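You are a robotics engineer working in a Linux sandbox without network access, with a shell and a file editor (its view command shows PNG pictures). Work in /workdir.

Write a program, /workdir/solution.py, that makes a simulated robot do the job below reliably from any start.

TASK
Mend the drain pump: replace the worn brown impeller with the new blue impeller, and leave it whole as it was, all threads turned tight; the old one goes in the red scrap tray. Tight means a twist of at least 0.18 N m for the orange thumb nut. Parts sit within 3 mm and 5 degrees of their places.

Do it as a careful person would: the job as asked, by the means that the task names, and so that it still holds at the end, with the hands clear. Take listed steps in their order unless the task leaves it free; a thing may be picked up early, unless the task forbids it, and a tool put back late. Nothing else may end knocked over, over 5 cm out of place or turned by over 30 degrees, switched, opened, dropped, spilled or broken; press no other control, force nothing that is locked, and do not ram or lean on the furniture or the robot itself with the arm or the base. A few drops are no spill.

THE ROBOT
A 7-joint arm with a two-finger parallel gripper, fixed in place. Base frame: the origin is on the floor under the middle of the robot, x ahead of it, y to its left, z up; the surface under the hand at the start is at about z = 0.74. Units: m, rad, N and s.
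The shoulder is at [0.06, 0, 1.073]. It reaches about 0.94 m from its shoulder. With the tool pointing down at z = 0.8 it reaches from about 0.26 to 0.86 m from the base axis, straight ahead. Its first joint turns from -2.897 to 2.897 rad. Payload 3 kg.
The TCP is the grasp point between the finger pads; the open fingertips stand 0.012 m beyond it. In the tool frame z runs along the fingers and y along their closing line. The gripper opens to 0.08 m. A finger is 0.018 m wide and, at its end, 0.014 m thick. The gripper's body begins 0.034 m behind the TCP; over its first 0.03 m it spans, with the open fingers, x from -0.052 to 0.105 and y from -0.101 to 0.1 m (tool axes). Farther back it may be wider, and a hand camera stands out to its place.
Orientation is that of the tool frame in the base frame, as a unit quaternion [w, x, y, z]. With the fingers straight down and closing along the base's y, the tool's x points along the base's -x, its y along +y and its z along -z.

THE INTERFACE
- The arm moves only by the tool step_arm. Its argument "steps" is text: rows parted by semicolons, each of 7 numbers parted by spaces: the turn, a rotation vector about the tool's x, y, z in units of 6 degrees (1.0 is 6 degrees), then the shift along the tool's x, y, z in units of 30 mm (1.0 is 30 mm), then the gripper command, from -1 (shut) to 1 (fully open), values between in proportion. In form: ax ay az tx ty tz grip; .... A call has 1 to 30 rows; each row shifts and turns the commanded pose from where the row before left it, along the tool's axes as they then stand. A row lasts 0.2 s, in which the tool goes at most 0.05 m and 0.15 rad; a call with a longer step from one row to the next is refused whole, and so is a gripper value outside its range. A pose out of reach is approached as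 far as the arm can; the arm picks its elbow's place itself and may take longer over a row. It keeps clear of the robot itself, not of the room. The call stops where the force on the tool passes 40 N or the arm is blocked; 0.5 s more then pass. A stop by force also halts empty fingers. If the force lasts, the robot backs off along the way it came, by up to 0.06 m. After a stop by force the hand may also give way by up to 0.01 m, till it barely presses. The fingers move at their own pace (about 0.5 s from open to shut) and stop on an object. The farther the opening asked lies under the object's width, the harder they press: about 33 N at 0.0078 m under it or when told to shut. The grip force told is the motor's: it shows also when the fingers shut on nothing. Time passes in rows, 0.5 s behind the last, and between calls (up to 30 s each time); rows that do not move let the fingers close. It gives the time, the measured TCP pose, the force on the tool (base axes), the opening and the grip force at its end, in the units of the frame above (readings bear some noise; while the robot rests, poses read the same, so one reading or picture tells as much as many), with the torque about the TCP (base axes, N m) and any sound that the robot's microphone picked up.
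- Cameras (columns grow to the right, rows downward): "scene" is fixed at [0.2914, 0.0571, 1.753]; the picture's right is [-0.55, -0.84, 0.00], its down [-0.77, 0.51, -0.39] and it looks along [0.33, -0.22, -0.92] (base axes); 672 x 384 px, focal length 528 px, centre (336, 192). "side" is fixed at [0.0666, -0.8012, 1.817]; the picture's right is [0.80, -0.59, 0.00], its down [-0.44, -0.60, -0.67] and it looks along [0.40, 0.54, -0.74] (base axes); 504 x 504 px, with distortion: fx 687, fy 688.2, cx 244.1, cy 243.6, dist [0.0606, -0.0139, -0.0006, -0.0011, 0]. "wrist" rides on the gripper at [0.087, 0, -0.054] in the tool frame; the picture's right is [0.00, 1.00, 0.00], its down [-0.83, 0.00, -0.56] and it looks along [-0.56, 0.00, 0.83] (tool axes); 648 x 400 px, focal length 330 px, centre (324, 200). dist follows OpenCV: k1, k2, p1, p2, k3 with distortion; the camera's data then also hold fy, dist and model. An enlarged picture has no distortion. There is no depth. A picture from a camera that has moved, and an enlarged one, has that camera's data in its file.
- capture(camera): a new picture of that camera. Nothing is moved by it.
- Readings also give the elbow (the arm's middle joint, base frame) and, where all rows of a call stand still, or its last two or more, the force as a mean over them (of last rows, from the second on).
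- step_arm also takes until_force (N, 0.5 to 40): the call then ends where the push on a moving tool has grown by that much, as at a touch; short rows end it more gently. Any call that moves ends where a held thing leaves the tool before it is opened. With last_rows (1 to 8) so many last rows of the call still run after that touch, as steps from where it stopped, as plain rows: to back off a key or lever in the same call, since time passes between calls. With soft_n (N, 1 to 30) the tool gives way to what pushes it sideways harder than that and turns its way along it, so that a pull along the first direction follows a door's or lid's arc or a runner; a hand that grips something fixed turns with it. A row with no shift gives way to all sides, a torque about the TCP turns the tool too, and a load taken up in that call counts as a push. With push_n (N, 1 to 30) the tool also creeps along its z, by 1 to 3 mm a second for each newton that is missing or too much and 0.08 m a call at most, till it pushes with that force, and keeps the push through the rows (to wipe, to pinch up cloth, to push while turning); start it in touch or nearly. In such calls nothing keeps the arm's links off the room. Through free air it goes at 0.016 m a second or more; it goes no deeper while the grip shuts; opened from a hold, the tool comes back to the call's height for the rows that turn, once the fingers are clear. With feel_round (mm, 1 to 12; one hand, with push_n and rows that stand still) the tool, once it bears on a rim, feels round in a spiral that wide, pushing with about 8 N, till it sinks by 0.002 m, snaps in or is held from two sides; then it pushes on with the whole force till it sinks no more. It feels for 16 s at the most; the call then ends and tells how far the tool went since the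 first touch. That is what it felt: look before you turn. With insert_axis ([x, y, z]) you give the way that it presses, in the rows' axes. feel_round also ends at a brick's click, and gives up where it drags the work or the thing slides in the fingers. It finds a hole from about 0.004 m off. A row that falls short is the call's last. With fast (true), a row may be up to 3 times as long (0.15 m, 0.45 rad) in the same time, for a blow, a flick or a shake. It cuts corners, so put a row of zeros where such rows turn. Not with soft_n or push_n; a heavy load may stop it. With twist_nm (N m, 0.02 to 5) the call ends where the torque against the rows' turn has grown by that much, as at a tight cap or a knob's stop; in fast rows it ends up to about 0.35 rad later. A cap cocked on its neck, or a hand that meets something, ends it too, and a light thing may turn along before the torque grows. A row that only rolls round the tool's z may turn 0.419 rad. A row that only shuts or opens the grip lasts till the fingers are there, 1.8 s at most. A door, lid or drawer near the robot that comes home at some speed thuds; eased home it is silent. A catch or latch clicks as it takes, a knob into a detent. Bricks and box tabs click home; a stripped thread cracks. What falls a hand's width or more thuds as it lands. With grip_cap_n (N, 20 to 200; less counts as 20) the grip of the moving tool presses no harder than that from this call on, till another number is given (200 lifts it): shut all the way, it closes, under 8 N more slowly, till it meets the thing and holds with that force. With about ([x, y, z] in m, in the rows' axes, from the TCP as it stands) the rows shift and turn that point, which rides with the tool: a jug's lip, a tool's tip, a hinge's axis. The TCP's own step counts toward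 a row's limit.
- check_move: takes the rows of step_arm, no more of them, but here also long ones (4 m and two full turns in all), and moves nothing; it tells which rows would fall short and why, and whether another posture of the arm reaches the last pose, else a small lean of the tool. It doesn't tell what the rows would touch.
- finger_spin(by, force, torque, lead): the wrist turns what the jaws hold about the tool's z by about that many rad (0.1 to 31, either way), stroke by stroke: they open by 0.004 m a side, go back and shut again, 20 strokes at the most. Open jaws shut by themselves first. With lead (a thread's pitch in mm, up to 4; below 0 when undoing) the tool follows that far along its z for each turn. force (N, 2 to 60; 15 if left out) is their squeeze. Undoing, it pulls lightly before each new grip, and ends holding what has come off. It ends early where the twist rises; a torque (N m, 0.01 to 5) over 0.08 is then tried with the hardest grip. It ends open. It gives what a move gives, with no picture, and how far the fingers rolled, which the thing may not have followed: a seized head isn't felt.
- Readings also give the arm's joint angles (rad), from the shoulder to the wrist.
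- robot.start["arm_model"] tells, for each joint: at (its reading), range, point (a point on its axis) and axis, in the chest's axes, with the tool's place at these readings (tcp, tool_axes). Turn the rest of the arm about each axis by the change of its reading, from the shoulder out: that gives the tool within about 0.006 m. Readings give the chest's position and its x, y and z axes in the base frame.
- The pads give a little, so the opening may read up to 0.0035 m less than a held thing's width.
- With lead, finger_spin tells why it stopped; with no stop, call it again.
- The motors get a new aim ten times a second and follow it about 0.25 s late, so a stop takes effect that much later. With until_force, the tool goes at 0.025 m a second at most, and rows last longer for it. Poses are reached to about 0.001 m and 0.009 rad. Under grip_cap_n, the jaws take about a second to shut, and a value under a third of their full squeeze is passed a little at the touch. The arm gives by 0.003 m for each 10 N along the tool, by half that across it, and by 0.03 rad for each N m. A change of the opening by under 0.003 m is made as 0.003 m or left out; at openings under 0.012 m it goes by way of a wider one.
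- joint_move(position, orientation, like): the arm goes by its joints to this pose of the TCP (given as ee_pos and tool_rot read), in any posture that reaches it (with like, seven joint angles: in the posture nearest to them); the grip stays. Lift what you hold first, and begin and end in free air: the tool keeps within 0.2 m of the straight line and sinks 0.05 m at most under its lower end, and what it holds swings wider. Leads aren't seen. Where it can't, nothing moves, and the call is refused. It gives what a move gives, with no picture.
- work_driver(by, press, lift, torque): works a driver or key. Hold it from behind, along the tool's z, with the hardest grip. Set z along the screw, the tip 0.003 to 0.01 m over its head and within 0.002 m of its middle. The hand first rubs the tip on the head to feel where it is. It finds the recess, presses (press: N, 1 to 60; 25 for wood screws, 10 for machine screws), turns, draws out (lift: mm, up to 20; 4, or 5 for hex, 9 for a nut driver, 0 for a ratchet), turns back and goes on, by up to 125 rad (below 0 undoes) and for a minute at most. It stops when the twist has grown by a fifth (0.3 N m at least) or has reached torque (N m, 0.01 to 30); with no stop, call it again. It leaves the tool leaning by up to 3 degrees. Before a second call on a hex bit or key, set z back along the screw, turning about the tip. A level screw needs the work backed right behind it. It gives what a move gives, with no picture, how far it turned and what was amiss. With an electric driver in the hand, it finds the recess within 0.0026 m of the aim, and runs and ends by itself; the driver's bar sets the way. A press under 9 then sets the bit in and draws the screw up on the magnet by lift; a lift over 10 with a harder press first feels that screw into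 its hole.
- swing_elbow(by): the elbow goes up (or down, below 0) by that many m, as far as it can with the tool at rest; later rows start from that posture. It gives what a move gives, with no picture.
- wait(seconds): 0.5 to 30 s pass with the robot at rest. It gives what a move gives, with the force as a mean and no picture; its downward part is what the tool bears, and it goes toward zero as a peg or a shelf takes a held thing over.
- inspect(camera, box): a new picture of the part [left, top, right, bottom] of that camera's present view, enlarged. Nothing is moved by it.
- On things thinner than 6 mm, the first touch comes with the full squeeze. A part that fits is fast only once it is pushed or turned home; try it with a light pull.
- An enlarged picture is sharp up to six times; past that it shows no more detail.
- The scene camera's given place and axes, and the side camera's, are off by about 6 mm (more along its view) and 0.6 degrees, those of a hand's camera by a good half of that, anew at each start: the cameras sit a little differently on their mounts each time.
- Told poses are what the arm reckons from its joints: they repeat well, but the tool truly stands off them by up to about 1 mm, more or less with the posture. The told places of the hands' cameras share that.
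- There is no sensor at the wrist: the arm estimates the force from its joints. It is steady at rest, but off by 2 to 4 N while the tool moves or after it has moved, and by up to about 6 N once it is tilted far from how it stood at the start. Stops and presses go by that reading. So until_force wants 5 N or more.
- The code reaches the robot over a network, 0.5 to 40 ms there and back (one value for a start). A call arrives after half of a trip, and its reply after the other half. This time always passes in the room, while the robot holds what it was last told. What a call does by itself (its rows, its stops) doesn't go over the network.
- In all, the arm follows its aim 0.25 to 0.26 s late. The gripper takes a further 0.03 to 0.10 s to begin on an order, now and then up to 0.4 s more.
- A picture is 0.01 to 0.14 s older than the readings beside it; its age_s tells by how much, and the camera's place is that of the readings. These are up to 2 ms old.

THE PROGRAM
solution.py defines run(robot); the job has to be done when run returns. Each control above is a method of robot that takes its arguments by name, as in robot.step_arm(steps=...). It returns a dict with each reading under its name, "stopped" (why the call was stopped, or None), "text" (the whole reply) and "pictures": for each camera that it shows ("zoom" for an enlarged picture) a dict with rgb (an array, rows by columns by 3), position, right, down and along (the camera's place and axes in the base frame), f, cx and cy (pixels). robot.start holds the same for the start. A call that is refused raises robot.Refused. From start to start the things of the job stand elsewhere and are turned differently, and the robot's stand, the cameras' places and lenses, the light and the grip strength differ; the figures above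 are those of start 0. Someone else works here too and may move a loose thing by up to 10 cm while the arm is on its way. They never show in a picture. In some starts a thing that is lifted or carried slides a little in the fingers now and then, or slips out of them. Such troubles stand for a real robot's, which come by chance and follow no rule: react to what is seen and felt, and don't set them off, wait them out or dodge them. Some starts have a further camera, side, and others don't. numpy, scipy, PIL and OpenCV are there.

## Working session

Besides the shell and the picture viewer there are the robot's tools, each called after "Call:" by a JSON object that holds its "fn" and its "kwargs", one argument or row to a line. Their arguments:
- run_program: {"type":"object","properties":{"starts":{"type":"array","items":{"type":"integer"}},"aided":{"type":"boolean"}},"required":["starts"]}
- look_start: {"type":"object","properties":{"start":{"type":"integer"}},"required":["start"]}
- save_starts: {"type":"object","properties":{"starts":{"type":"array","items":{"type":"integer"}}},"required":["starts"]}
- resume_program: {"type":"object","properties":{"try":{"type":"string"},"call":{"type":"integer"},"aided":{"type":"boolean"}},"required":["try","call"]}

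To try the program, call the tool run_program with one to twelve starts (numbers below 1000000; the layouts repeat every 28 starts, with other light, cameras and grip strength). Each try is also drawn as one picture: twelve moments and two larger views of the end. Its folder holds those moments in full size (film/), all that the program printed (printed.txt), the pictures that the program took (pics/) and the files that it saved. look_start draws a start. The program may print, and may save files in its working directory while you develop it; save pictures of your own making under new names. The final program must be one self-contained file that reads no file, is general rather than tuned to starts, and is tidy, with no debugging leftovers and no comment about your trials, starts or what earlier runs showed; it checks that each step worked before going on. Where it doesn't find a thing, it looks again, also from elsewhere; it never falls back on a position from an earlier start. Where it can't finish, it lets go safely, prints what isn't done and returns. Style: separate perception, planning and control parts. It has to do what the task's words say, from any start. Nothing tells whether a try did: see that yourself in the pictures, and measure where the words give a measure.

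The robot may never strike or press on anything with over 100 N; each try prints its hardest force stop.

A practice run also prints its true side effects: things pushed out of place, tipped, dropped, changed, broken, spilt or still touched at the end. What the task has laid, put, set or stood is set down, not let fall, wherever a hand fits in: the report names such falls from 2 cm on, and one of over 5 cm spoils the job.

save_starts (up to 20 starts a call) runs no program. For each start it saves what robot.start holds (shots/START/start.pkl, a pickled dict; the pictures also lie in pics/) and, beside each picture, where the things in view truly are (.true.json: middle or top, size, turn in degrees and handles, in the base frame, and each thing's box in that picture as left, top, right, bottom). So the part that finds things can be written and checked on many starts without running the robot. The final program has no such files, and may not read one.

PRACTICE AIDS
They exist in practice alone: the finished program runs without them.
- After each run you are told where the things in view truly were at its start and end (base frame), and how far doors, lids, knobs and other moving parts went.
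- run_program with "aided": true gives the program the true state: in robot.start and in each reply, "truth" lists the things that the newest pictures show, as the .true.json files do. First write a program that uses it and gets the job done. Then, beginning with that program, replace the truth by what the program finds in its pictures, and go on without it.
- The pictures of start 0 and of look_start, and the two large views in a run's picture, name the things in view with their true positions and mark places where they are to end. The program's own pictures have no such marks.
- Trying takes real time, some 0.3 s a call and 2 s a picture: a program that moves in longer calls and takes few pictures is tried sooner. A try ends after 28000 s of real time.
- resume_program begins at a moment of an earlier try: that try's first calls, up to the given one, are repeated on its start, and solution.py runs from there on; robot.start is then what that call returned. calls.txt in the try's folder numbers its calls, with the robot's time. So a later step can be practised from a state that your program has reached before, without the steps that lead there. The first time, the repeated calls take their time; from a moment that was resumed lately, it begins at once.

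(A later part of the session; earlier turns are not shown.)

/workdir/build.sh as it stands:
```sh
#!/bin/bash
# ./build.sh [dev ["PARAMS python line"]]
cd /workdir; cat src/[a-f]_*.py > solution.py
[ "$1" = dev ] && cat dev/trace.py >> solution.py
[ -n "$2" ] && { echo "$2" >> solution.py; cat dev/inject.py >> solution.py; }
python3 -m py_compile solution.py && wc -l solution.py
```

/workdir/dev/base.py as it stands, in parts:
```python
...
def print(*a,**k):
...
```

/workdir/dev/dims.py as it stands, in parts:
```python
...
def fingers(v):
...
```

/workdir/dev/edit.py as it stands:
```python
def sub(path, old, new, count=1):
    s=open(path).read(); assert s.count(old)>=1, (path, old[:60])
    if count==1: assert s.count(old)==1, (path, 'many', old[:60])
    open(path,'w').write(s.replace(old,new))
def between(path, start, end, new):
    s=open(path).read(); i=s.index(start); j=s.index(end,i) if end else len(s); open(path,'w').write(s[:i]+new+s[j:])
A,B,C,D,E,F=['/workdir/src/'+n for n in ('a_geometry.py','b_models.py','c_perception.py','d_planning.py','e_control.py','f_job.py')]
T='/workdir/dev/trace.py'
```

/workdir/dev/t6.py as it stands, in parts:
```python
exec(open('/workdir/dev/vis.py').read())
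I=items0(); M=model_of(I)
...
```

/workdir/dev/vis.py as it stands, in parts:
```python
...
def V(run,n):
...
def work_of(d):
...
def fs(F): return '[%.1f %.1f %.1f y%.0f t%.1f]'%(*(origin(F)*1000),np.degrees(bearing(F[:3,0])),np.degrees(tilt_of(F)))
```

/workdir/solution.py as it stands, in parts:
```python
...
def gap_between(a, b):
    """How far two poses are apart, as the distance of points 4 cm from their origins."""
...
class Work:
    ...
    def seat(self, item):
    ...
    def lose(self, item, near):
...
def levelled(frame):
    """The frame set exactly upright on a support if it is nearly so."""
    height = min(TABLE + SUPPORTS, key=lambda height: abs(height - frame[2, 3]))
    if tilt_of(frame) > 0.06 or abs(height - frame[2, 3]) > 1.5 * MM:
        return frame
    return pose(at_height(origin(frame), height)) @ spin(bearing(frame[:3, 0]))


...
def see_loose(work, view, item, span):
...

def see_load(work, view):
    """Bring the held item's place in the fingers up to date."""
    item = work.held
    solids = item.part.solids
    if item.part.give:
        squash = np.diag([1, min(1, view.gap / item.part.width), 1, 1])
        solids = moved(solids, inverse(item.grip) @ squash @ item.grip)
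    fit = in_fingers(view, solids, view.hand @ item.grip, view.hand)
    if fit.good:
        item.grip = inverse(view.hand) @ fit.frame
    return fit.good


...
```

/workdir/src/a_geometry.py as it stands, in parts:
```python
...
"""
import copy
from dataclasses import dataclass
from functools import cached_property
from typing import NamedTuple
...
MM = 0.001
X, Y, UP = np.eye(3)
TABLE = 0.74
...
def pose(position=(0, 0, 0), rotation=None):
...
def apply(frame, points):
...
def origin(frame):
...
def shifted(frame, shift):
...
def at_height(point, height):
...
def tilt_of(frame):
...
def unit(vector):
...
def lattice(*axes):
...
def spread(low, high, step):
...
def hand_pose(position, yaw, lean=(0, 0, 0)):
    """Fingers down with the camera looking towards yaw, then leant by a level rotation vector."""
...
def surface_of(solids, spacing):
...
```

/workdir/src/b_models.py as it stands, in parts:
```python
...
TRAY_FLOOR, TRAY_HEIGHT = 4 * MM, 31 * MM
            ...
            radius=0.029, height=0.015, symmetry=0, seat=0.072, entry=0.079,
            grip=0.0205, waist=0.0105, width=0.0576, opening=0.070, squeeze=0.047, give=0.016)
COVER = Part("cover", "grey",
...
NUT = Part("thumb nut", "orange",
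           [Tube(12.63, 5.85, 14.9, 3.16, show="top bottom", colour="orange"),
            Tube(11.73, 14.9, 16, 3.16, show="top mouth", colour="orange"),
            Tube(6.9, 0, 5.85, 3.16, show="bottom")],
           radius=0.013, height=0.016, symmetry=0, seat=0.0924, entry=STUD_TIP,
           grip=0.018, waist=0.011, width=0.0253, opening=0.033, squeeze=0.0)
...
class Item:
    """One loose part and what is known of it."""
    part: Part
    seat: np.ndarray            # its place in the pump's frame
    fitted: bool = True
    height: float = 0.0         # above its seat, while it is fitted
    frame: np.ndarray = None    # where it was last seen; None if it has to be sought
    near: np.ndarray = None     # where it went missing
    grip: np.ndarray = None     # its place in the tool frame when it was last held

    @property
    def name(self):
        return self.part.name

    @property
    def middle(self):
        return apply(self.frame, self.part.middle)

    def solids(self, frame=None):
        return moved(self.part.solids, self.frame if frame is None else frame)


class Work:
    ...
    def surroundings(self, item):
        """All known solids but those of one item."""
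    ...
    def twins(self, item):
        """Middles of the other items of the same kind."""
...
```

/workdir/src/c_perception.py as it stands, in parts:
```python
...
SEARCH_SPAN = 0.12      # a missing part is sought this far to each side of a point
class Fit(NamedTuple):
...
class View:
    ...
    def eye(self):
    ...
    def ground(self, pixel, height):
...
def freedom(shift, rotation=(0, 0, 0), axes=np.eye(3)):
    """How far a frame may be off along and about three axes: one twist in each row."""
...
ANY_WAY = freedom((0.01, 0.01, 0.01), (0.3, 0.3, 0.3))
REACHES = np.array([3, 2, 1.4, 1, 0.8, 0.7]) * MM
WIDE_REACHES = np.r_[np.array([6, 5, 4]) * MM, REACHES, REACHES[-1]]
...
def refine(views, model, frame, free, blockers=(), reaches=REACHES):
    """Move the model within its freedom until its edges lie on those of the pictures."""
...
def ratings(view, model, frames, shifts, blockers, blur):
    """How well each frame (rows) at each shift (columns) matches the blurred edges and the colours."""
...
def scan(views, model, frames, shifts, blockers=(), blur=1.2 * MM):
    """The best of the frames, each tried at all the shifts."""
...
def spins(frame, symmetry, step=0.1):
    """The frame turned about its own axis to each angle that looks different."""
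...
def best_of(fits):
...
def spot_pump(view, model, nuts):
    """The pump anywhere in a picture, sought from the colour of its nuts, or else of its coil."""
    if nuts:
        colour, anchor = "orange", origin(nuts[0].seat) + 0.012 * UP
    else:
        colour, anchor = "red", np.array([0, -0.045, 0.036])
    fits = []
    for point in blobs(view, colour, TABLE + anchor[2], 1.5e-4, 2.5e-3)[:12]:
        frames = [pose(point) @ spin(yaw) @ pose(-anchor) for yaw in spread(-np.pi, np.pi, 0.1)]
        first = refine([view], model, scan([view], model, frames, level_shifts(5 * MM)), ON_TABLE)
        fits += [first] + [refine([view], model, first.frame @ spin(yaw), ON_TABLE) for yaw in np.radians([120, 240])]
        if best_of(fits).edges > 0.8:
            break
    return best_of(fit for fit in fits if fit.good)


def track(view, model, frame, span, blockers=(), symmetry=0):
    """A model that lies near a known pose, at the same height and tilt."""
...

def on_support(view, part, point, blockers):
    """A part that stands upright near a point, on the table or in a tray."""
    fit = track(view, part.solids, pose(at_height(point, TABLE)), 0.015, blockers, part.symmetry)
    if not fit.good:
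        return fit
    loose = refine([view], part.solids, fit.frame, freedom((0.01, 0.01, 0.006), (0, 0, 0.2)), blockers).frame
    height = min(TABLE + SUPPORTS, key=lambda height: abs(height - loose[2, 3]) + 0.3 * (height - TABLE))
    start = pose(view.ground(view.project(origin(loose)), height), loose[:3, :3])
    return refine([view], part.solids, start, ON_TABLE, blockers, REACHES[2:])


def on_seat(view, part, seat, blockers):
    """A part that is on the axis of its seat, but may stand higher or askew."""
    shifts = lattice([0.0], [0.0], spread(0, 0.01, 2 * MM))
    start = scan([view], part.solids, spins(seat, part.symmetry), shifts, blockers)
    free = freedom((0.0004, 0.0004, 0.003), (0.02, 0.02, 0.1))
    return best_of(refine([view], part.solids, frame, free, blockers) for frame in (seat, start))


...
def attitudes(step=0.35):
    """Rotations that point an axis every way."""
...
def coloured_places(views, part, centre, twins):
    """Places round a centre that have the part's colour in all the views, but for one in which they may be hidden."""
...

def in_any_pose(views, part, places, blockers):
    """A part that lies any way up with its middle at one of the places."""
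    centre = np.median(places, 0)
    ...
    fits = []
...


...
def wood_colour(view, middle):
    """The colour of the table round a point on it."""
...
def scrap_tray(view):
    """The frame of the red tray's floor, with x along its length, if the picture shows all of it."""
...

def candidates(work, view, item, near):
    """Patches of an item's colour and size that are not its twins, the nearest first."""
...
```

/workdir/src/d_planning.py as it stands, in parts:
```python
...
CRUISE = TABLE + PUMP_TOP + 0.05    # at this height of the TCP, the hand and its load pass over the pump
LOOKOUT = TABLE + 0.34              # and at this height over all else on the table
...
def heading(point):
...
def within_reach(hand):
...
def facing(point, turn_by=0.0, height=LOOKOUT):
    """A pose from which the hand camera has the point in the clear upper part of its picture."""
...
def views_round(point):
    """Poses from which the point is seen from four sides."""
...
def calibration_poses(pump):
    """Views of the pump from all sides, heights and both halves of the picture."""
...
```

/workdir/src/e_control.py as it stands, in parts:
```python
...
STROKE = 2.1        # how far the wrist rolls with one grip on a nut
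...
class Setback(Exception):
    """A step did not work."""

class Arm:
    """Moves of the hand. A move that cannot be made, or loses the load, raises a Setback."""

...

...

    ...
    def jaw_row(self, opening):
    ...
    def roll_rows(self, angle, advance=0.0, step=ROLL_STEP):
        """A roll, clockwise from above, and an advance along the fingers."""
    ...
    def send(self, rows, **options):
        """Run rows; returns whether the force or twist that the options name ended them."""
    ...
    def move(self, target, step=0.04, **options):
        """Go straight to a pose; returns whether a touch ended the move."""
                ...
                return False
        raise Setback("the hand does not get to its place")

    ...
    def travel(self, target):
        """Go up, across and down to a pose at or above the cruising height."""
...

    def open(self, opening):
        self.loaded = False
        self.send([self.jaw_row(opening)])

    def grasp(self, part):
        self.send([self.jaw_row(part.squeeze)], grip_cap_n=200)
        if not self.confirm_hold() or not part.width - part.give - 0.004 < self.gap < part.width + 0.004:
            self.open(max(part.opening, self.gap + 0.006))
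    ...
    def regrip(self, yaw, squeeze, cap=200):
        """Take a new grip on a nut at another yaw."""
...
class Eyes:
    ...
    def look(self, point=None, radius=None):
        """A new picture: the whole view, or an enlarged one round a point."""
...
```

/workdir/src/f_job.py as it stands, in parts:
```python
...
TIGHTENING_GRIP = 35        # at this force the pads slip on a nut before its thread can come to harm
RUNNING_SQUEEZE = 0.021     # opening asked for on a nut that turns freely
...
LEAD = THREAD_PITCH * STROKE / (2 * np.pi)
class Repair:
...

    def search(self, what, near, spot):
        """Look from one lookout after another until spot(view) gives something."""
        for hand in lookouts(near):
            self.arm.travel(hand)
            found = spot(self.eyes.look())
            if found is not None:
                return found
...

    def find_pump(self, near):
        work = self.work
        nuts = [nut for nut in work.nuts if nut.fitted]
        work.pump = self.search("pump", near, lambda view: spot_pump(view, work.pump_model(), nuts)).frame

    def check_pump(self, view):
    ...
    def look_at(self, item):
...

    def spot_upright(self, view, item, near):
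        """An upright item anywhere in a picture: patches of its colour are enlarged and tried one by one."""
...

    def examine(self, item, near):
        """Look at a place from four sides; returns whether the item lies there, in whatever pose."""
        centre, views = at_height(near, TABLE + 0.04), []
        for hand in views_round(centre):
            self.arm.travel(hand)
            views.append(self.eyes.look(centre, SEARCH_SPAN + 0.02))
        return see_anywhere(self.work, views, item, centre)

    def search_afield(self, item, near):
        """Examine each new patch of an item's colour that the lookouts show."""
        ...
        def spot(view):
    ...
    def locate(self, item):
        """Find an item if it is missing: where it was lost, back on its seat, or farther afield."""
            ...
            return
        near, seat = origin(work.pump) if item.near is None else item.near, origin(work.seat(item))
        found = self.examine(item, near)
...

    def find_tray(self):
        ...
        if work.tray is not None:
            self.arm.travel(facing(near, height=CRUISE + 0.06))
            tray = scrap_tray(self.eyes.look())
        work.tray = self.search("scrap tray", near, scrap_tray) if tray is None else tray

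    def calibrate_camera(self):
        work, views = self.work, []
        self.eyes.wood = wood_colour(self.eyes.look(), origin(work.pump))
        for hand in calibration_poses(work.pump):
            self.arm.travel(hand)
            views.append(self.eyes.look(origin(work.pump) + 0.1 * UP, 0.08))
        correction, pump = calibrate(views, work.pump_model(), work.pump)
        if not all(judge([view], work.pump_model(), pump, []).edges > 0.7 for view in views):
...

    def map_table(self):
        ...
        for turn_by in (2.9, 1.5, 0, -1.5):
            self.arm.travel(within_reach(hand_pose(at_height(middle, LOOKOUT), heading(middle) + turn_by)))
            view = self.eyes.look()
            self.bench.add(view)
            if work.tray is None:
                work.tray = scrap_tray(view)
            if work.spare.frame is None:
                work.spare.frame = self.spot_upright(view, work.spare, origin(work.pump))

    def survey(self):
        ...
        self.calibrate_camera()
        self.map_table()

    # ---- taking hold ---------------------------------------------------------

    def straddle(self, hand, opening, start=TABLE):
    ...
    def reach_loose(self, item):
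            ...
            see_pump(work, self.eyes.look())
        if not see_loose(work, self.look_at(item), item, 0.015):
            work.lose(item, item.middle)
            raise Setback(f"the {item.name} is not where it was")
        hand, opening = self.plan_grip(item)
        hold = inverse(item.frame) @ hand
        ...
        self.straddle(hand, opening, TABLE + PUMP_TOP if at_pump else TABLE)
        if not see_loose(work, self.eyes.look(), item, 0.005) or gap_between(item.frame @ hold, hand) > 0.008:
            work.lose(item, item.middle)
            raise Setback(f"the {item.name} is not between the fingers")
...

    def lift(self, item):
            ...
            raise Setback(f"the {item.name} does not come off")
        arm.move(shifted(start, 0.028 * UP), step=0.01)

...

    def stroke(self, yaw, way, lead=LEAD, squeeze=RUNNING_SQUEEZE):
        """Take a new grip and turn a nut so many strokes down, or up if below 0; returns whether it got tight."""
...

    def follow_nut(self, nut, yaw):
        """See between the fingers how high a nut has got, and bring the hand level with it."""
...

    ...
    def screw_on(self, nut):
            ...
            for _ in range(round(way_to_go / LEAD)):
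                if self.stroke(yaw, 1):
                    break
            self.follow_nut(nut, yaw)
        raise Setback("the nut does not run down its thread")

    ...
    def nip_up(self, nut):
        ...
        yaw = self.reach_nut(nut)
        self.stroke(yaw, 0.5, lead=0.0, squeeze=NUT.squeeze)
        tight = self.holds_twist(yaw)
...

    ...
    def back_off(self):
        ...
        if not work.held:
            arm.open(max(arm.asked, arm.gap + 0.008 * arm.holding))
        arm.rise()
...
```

```bash
cd /workdir && cp -r src old/src_v3 && cat > /tmp/e1.py <<'EOF'
exec(open('/workdir/dev/edit.py').read())
# 1 spare
between(C,'def on_support(','def on_seat(','')
between(F,'    def spot_upright(','    def examine(','''    def glimpse(self, view, item):
        """Where a picture seems to show an upright item: patches of its colour are enlarged and tried one by one."""
        for point in candidates(self.work, view, item, origin(self.work.pump)):
            if stands_near(self.work, self.eyes.look(point, item.part.radius + 0.03), item, point):
                return point
        return None

''')
sub(F,'''            if work.spare.frame is None:
                work.spare.frame = self.spot_upright(view, work.spare, origin(work.pump))
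''','''            if work.spare.near is None:
                work.spare.near = self.glimpse(view, work.spare)
''')
sub(F,'''        self.map_table()

''','''        self.map_table()
        self.locate(self.work.spare)

''')
sub(C,'''def candidates(work''','''def stands_near(work, view, item, point):
    """Whether an item stands upright near a point. One picture does not tell how high."""
    start = pose(at_height(point, TABLE + TRAY_FLOOR / 2))
    fit = track(view, item.part.solids, start, 0.015, work.surroundings(item), item.part.symmetry)
    return fit.good and fit.edges > 0.7


def candidates(work''')
sub(B,"near: np.ndarray = None     # where it went missing","near: np.ndarray = None     # where to begin seeking it")
# 2 fingers
sub(E,'''    def open(self, opening):
        self.loaded = False
        self.send([self.jaw_row(opening)])
''','''    def open(self, opening):
        """Let go. Fingers that meet a wall as they open are eased off it, or they would lift it."""
        self.loaded = False
        self.send([self.jaw_row(opening)])
        if 0.012 < self.gap < self.asked - 0.003:
            self.send([self.jaw_row(self.gap - 0.0032)])
''')
sub(F,"arm.open(max(arm.asked, arm.gap + 0.008 * arm.holding))","arm.open(max(arm.asked, arm.gap + 0.008 * arm.holding, 0.015))")
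# 3 strokes
between(F,'    def stroke(self','    def follow_nut(','''    def stroke(self, yaw, way, lead=LEAD, squeeze=RUNNING_SQUEEZE, **options):
        """Take a new grip and turn a nut so many strokes down, or up if below 0."""
        self.arm.regrip(yaw + way * STROKE / 2, squeeze, TIGHTENING_GRIP if way > 0 else 200)
        self.arm.send(self.arm.roll_rows(way * STROKE, way * lead), **options)

''')
sub(F,'''                if self.stroke(yaw, 1):
                    break
''','''                self.stroke(yaw, 1)
''')
sub(F,"self.stroke(yaw, 0.5, lead=0.0, squeeze=NUT.squeeze)","self.stroke(yaw, 0.5, lead=0.0, squeeze=NUT.squeeze, twist_nm=0.32)")
# 4 reach
sub(E,'''class Arm:
''','''class OutOfReach(Setback):
    """The hand did not get to a pose, though nothing was in its way."""


class Arm:
''')
sub(E,'raise Setback("the hand does not get to its place")','raise OutOfReach("the hand does not get to its place")')
sub(F,'''    def search(self, what''','''    def look_from(self, hand, *box):
        """A picture from a pose, or from as near to it as the arm gets."""
        with suppress(OutOfReach):
            self.arm.travel(hand)
        return self.eyes.look(*box)

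    def search(self, what''')
sub(F,'''            self.arm.travel(hand)
            found = spot(self.eyes.look())
''','''            found = spot(self.look_from(hand))
''')
sub(F,'''        centre, views = at_height(near, TABLE + 0.04), []
        for hand in views_round(centre):
            self.arm.travel(hand)
            views.append(self.eyes.look(centre, SEARCH_SPAN + 0.02))
''','''        centre = at_height(near, TABLE + 0.04)
        views = [self.look_from(hand, centre, SEARCH_SPAN + 0.02) for hand in views_round(centre)]
''')
sub(F,'''            self.arm.travel(facing(near, height=CRUISE + 0.06))
            tray = scrap_tray(self.eyes.look())
''','''            tray = scrap_tray(self.look_from(facing(near, height=CRUISE + 0.06)))
''')
sub(F,'''        work, views = self.work, []
        self.eyes.wood = wood_colour(self.eyes.look(), origin(work.pump))
        for hand in calibration_poses(work.pump):
            self.arm.travel(hand)
            views.append(self.eyes.look(origin(work.pump) + 0.1 * UP, 0.08))
''','''        work = self.work
        self.eyes.wood = wood_colour(self.eyes.look(), origin(work.pump))
        views = [self.look_from(hand, origin(work.pump) + 0.1 * UP, 0.08) for hand in calibration_poses(work.pump)]
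''')
sub(F,'''            self.arm.travel(within_reach(hand_pose(at_height(middle, LOOKOUT), heading(middle) + turn_by)))
            view = self.eyes.look()
''','''            view = self.look_from(within_reach(hand_pose(at_height(middle, LOOKOUT), heading(middle) + turn_by)))
''')
sub(A,"import copy\n","import copy\nfrom contextlib import suppress\n")
# 6 ring
sub(B,"squeeze=0.047, give=0.016","squeeze=0.042, give=0.016")
sub(F,"arm.move(shifted(start, 0.028 * UP), step=0.01)","arm.move(shifted(start, 0.028 * UP), step=0.025)")
# 7
sub(C,'''    return best_of(fit for fit in fits if fit.good)


def track(''','''    return best_of(fit for fit in fits if fit.good and fit.edges > 0.66)


def track(''')
EOF
python3 /tmp/e1.py && ./build.sh dev; grep -h "EXAMINE" runs/01[5-7]_start*/log.txt | cut -c1-170 | awk '{print}' | head -50
```

```text
1959 solution.py
 677.8 c430 EXAMINE seal ring True [504.0 3.9 740.0 y-0.2 t0.0] [([0.504, 0.003, 0.747], 32.0, 0)]
 712.4 c472 EXAMINE seal ring True [-8.6 540.2 740.0 y0.0 t0.0] [([-0.009, 0.541, 0.747], 39.0, 0)]
 669.5 c430 EXAMINE new impeller True [241.1 697.0 740.0 y48.4 t0.0] [([0.24, 0.697, 0.757], 49.0, 0)]
 576.2 c341 EXAMINE seal ring True [281.4 586.9 811.9 y0.1 t0.5] [([0.281, 0.587, 0.819], -13.0, 0)]
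 719.2 c464 EXAMINE new impeller False  [([0.185, 0.434, 0.757], -161.0, 0)]
 749.2 c479 EXAMINE new impeller False  [([0.185, 0.434, 0.757], -161.0, 0)]
 795.0 c504 EXAMINE new impeller False  [([0.185, 0.434, 0.757], -161.0, 0)]
 846.2 c537 EXAMINE new impeller True [185.9 434.6 740.0 y20.0 t0.0] [([0.185, 0.434, 0.757], -161.0, 0)]
 731.7 c491 EXAMINE thumb nut True [92.4 568.1 740.0 y-0.3 t0.0] [([0.093, 0.568, 0.748], 54.0, 0), ([0.022, 0.584, 0.748], -79.0, 0), ([0.164, 0.578, 0.748], -43.0, 0)]
 584.1 c339 EXAMINE seal ring True [616.2 17.3 811.5 y0.0 t0.6] [([0.616, 0.017, 0.819], -108.0, 0)]
 593.6 c345 EXAMINE seal ring True [509.7 -223.1 810.3 y0.1 t0.7] [([0.509, -0.223, 0.819], -87.0, 0)]
 585.6 c342 EXAMINE seal ring True [228.2 704.5 811.6 y0.0 t0.3] [([0.229, 0.705, 0.819], 41.0, 0)]
 788.4 c503 EXAMINE new impeller False  [([0.057, 0.76, 1.062], -174.0, 15)]
 818.5 c525 EXAMINE new impeller False  [([-0.047, 0.777, 0.821], 116.0, 5)]
 837.5 c540 EXAMINE new impeller True [-48.4 777.9 804.4 y26.4 t5.1] [([-0.047, 0.777, 0.821], 116.0, 5)]
```

```bash
cd /workdir && grep -l "c464 EXAMINE" runs/01[5-7]_start*/log.txt; cat > /tmp/e2.py <<'EOF'
exec(open('/workdir/dev/edit.py').read())
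sub(C,'''def in_any_pose(''','''def judge_singly(views, model, frame, blockers):
    """Like judge, but from afar: each picture may be a pixel or two out, and the worst one does not count."""
    fits = [refine([view], model, frame, freedom((0.001, 0.001, 0), axes=view.frame[:3, :3]), blockers, REACHES[2:])
            for view in views]
    fits.remove(min(fits, key=lambda fit: fit.edges))
    return Fit(frame, np.mean([fit.edges for fit in fits]), np.mean([fit.colour for fit in fits]))


def in_any_pose(''')
EOF
python3 /tmp/e2.py; cat > /tmp/t.py <<'EOF'
exec(open('/workdir/dev/vis.py').read())
import re
cases=[]
for f in sorted(glob.glob('runs/01[5-7]_start*/log.txt')):
    run=f.split('/')[1]; L=open(f).read().split('\n')
    for i,l in enumerate(L):
        if 'EXAMINE' in l:
            j=i
            while '> examine' not in L[j]: j-=1
            ns=[int(re.search(r'look (\d+)',x).group(1)) for x in L[j:i] if ' look ' in x]
            cases.append((run,ns,re.search(r'EXAMINE (.*?) (True|False)',l).group(1),l[l.index('[(['):][:60]))
def cands(views,part,places,blockers):
    centre = np.median(places, 0)
    frames = [pose(centre, rotation) @ pose(-part.middle) for rotation in attitudes()]
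    scores = sum(ratings(view, part.core, frames, places - centre, [], 2 * MM) for view in views)
    nudges = lattice(*[spread(-0.004, 0.004, 2 * MM)] * 3)
    fits = []
    for index in np.argsort(-scores.max(1))[:10]:
        frame = shifted(frames[index], places[np.argmax(scores[index])] - centre)
        frame = scan(views, part.solids, spins(frame, part.symmetry, 0.15), nudges, blockers, 2 * MM)
        fit = refine(views, part.solids, frame, ANY_WAY, blockers, WIDE_REACHES)
        if apply(fit.frame, surface_of(part.solids, 3 * MM))[:, 2].min() > TABLE - 3 * MM: fits.append(fit)
    return fits
for run,ns,name,tr in cases:
    views=[V(run,n) for n in ns]; w=work_of(views[-1].d)
    item=next(i for i in w.items if i.name==name and i.frame is None and not i.fitted)
    # centre: intersection of box centres
    A_=np.zeros((3,3)); b=np.zeros(3)
    for v in views:
        d=unit(v.ground(v.size/2,TABLE)-v.eye); M=np.eye(3)-np.outer(d,d); A_+=M; b+=M@v.eye
    c=at_height(np.linalg.solve(A_,b),TABLE+.04)
    places=coloured_places(views,item.part,c,w.twins(item))
    print(run,ns[-1],name,tr)
    if not len(places): print('   no places'); continue
    bl=w.surroundings(item); seen=[]
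    for fit in sorted(cands(views,item.part,places,bl),key=lambda f:-f.score):
        if any(np.linalg.norm(origin(fit.frame)-origin(s))<.002 and abs(tilt_of(s)-tilt_of(fit.frame))<.1 for s in seen): continue
        seen.append(fit.frame); s=judge_singly(views,item.part.solids,fit.frame,bl)
        print('    ',fs(fit.frame),'e%.2f c%.2f | e%.2f c%.2f'%(fit.edges,fit.colour,s.edges,s.colour))
        if len(seen)>=3: break
EOF
python3 /tmp/t.py
```

```text
runs/017_start13/log.txt
016_start19 430 seal ring [([0.504, 0.003, 0.747], 32.0, 0)]Traceback (most recent call last):
  File "/tmp/t.py", line 38, in <module>
    seen.append(fit.frame); s=judge_singly(views,item.part.solids,fit.frame,bl)
                              ~~~~~~~~~~~~^^^^^^^^^^^^^^^^^^^^^^^^^^^^^^^^^^^^^
  File "/workdir/src/c_perception.py", line 346, in judge_singly
    fits.remove(min(fits, key=lambda fit: fit.edges))
    ~~~~~~~~~~~^^^^^^^^^^^^^^^^^^^^^^^^^^^^^^^^^^^^^^
ValueError: The truth value of an array with more than one element is ambiguous. Use a.any() or a.all()
```

```bash
cd /workdir && cat > /tmp/e2.py <<'EOF'
exec(open('/workdir/dev/edit.py').read())
sub(C,'''    fits.remove(min(fits, key=lambda fit: fit.edges))
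''','''    fits = sorted(fits, key=lambda fit: fit.edges)[1:]
''')
EOF
python3 /tmp/e2.py; python3 /tmp/t.py
```

```text
016_start19 430 seal ring [([0.504, 0.003, 0.747], 32.0, 0)]
     [504.1 3.9 740.2 y0 t1.0] e0.96 c0.59 | e0.97 c0.67
     [504.4 3.0 760.1 y-51 t176.5] e0.69 c0.54 | e0.74 c0.58
     [504.6 3.7 756.4 y-0 t177.7] e0.61 c0.45 | e0.73 c0.39
016_start3 472 seal ring [([-0.009, 0.541, 0.747], 39.0, 0)]
     [-8.6 540.2 740.9 y-0 t0.5] e0.93 c0.46 | e0.95 c0.58
     [-8.4 540.1 755.9 y-0 t179.3] e0.64 c0.31 | e0.68 c0.22
017_start1 430 new impeller [([0.24, 0.697, 0.757], 49.0, 0)]
     [241.1 697.0 738.6 y-42 t0.2] e0.83 c0.90 | e0.89 c0.90
017_start13 341 seal ring [([0.281, 0.587, 0.819], -13.0, 0)]
     [281.4 586.9 811.9 y0 t0.5] e0.70 c0.48 | e0.90 c0.37
     [281.5 586.9 827.0 y154 t178.7] e0.55 c0.54 | e0.66 c0.38
017_start13 464 new impeller [([0.185, 0.434, 0.757], -161.0, 0)]
     [185.6 434.5 739.9 y19 t1.7] e0.57 c0.85 | e0.84 c0.90
017_start13 479 new impeller [([0.185, 0.434, 0.757], -161.0, 0)]
     [563.4 801.2 815.0 y-11 t74.0] e0.38 c0.61 | e0.39 c0.63
     [565.5 803.0 802.7 y11 t88.9] e0.34 c0.51 | e0.38 c0.52
     [556.5 821.4 827.5 y128 t168.6] e0.49 c0.36 | e0.49 c0.35
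017_start13 504 new impeller [([0.185, 0.434, 0.757], -161.0, 0)]
     [393.7 885.5 793.8 y33 t44.3] e0.35 c0.25 | e0.36 c0.25
     [395.0 886.3 791.7 y-11 t44.7] e0.37 c0.23 | e0.37 c0.23
     [388.2 883.3 791.4 y10 t31.2] e0.32 c0.27 | e0.33 c0.27
017_start13 537 new impeller [([0.185, 0.434, 0.757], -161.0, 0)]
     [185.5 434.6 739.7 y20 t2.0] e0.58 c0.85 | e0.86 c0.89
017_start14 491 thumb nut [([0.093, 0.568, 0.748], 54.0, 0), ([0.022, 0.584, 0.748], -
     [92.3 568.3 739.8 y-0 t2.0] e0.82 c0.86 | e0.84 c0.84
     [98.0 568.9 759.3 y-103 t148.5] e0.52 c0.89 | e0.59 c0.86
017_start2 339 seal ring [([0.616, 0.017, 0.819], -108.0, 0)]
     [616.2 17.3 811.5 y-0 t0.7] e0.82 c0.54 | e0.91 c0.44
     [616.2 17.1 826.5 y-52 t179.5] e0.63 c0.57 | e0.69 c0.45
017_start6 345 seal ring [([0.509, -0.223, 0.819], -87.0, 0)]
     [509.7 -223.1 810.3 y-0 t0.7] e0.93 c0.80 | e0.94 c0.91
     [509.8 -223.7 826.5 y51 t170.1] e0.60 c0.78 | e0.67 c0.78
     [509.1 -224.2 828.4 y-0 t175.0] e0.56 c0.76 | e0.67 c0.61
017_start8 342 seal ring [([0.229, 0.705, 0.819], 41.0, 0)]
     [228.1 704.5 811.5 y-0 t0.6] e0.89 c0.39 | e0.93 c0.48
     [228.3 704.4 826.6 y-0 t178.3] e0.64 c0.45 | e0.67 c0.43
     [225.4 709.7 806.5 y2 t22.6] e0.54 c0.35 | e0.65 c0.44
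017_start8 503 new impeller [([0.057, 0.76, 1.062], -174.0, 15)]
   no places
017_start8 525 new impeller [([-0.047, 0.777, 0.821], 116.0, 5)]
   no places
017_start8 540 new impeller [([-0.047, 0.777, 0.821], 116.0, 5)]
     [-48.4 777.9 804.4 y26 t5.1] e0.80 c0.88 | e0.86 c0.91
     [-48.3 777.8 807.9 y138 t177.9] e0.66 c0.87 | e0.74 c0.90
     [-42.3 778.5 814.3 y21 t16.4] e0.59 c0.82 | e0.63 c0.82
```

```bash
cd /workdir && cat > /tmp/e2.py <<'EOF'
exec(open('/workdir/dev/edit.py').read())
sub(C,'''            fits.append(fit)
    return best_of(fit for fit in fits if fit.good)
''','''            fits.append(fit)
    fit = best_of(fits)
    if fit and not fit.good:
        fit = judge_singly(views, part.solids, fit.frame, blockers)
        return fit if fit.good and fit.edges > 0.72 else None
    return fit
''')
EOF
python3 /tmp/e2.py; cat > /tmp/t.py <<'EOF'
exec(open('/workdir/dev/vis.py').read())
import re
for f in sorted(glob.glob('runs/01[67]_start*/log.txt')):
    run=f.split('/')[1]; L=open(f).read().split('\n'); out=[]
    for i,l in enumerate(L):
        if '> reach_loose' in l:
            name=l.split('reach_loose ')[1]; j=i+1
            while ' > ' not in L[j] and 'SETBACK' not in L[j]: j+=1
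            if '> lift' not in L[j]: continue
            ns=[int(re.search(r'look (\d+)',x).group(1)) for x in L[i:j] if ' look ' in x][-2:]
            views=[V(run,n) for n in ns]; w=work_of(views[-1].d)
            F0=views[-1].d['fits'][-1][2]
            item=min((k for k in w.items if k.name==name and k.frame is not None),key=lambda k:np.linalg.norm(origin(k.frame)-origin(F0)))
            fit=refine(views,item.part.solids,F0,freedom((.01,.01,.006),(0,0,.2)),w.surroundings(item),np.r_[.004,REACHES])
            out.append('%s %.0f>%.1f e%.2f'%(name.split()[-1][:3],F0[2,3]*1000-740,fit.frame[2,3]*1000-740,fit.edges))
    print(run,' | '.join(out))
EOF
python3 /tmp/t.py
```

```text
016_start19 imp 4>4.3 e0.97 | rin 0>0.3 e0.99 | cov 0>0.3 e0.97 | nut 0>0.1 e0.97 | nut 0>0.4 e0.97 | nut 0>-0.1 e0.96
016_start3 imp 0>4.4 e0.96 | imp 0>0.5 e0.95 | rin 0>-0.0 e0.99 | rin 0>0.2 e0.98 | cov 0>0.4 e0.98 | nut 0>0.3 e0.96 | nut 0>-0.4 e0.97 | nut 0>-0.0 e0.99
017_start0 imp 0>4.5 e0.91 | imp 0>-0.3 e0.97 | rin 0>0.1 e0.98 | cov 0>-0.3 e0.98 | nut 0>0.8 e0.99 | nut 0>0.6 e0.94 | nut 0>0.3 e0.94
017_start1 imp 0>4.9 e0.94 | imp 0>1.0 e0.87 | rin 0>0.0 e0.97 | cov 0>1.1 e0.87 | nut 0>1.1 e0.96 | nut 0>1.0 e0.89 | nut 0>0.8 e0.94
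017_start13 imp 0>4.3 e0.96 | imp 0>0.7 e0.92 | imp 0>0.6 e0.90 | rin 0>0.2 e0.97 | cov 0>0.5 e0.97 | nut 0>0.8 e0.91 | nut 0>0.2 e0.95 | nut 0>0.6 e0.90
017_start14 imp 4>4.1 e0.98 | rin 0>0.3 e0.99 | cov 0>0.6 e0.98 | nut 0>0.3 e0.98 | nut 0>0.5 e0.97 | nut 0>0.6 e0.95 | nut 0>1.5 e0.89
017_start18 imp 0>4.4 e0.97 | imp 0>0.3 e0.94 | rin 0>0.1 e0.99 | cov 0>0.3 e0.98 | nut 0>0.4 e0.94 | nut 0>0.7 e0.94 | nut 0>0.8 e0.97
017_start2 imp 4>4.2 e0.97 | rin 0>0.1 e0.97 | cov 0>0.9 e0.95 | nut 0>1.1 e0.96 | nut 0>0.9 e0.97 | nut 0>0.6 e0.95
017_start21 imp 0>4.6 e0.93 | imp 0>0.6 e0.90 | rin 0>0.3 e0.97 | cov 0>0.5 e0.97 | nut 0>0.6 e0.96 | nut 0>0.9 e0.94 | nut 0>0.7 e0.94
017_start23 imp 0>4.2 e0.97 | imp 0>0.6 e0.96 | rin 0>0.1 e0.99 | cov 0>-0.0 e0.94 | nut 0>0.8 e0.97 | nut 0>0.4 e0.93 | nut 0>0.7 e0.98
017_start25 imp 4>4.0 e0.95 | rin 0>0.7 e0.99 | cov 0>1.2 e0.94 | nut 0>1.1 e0.94 | nut 0>0.6 e0.98 | nut 0>1.2 e0.97
017_start6 imp 4>4.1 e0.98 | rin 0>0.8 e0.96 | cov 0>0.5 e0.92 | nut 0>0.2 e0.96 | nut 0>0.2 e0.96 | nut 0>1.0 e0.97
017_start8 imp 0>4.6 e0.97 | imp 64>64.7 e0.76 | imp 0>0.8 e0.94
017_start9 imp 4>5.5 e0.90 | rin 0>0.3 e0.98 | cov 0>0.4 e0.98 | nut 0>0.6 e0.98 | nut 0>0.7 e0.96 | nut 0>1.0 e0.97
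```

```bash
cd /workdir && cat > /tmp/e3.py <<'EOF'
exec(open('/workdir/dev/edit.py').read())
between(F,'    def glimpse(','    def examine(','''    def spot_upright(self, view, item):
        """An upright item anywhere in a picture: patches of its colour are enlarged and tried one by one."""
        for point in candidates(self.work, view, item, origin(self.work.pump)):
            if see_standing(self.work, self.eyes.look(point, item.part.radius + 0.03), item, point):
                return

''')
sub(F,'''            if work.spare.near is None:
                work.spare.near = self.glimpse(view, work.spare)
''','''            if work.spare.frame is None:
                self.spot_upright(view, work.spare)
''')
sub(F,'''        self.locate(self.work.spare)

''','''        if self.work.spare.frame is None:
            self.search_afield(self.work.spare, origin(self.work.pump))

''')
between(C,'def stands_near(','def candidates(','')
sub(C,'''def see_load(''','''def see_standing(work, view, item, point):
    """Whether an item stands upright near a point. One picture does not tell whether it is in a tray."""
    start = pose(at_height(point, TABLE + TRAY_FLOOR / 2))
    fit = track(view, item.part.solids, start, 0.015, work.surroundings(item), item.part.symmetry)
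    if fit.good and fit.edges > 0.7:
        item.frame = fit.frame
    return item.frame is not None


def see_on_approach(work, above, close, item):
    """Place a loose item between the fingers. Together with the picture from above, its height shows too."""
    if not see_loose(work, close, item, 0.005):
        return False
    free = freedom((0.01, 0.01, 0.006), (0, 0, 0.2))
    fit = refine([above, close], item.part.solids, item.frame, free, work.surroundings(item), WIDE_REACHES[2:])
    if fit.edges > 0.7:
        item.frame = levelled(fit.frame)
    return see_loose(work, close, item, 0.005)


def see_load(''')
sub(C,"abs(height - frame[2, 3]) > 1.5 * MM:","abs(height - frame[2, 3]) > 2 * MM:")
sub(B,"near: np.ndarray = None     # where to begin seeking it","near: np.ndarray = None     # where it went missing")
sub(F,'''        if not see_loose(work, self.look_at(item), item, 0.015):
            work.lose(item, item.middle)
            raise Setback(f"the {item.name} is not where it was")
''','''        above = self.look_at(item)
        if not see_loose(work, above, item, 0.015):
            work.lose(item, item.middle)
            raise Setback(f"the {item.name} is not where it was")
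''')
sub(F,'''        if not see_loose(work, self.eyes.look(), item, 0.005) or gap_between(item.frame @ hold, hand) > 0.008:
''','''        if not see_on_approach(work, above, self.eyes.look(), item) or gap_between(item.frame @ hold, hand) > 0.008:
''')
sub(F,"near, seat = origin(work.pump) if item.near is None else item.near, origin(work.seat(item))","near, seat = item.near, origin(work.seat(item))")
EOF
python3 /tmp/e3.py; ./build.sh dev "SEED=1; DROP_NUT=.2; DROP_COVER=.35; DROP_RING=.25; DROP_IMP=.3; AIM_ERROR=.1; RECHECK=False"; grep -n "on_support\|spot_upright" solution.py
```

```text
2034 solution.py
1474:    def spot_upright(self, view, item):
1549:                self.spot_upright(view, work.spare)
1936:for _n in ('spot_pump', 'track', 'on_support', 'on_seat', 'in_any_pose'):
```

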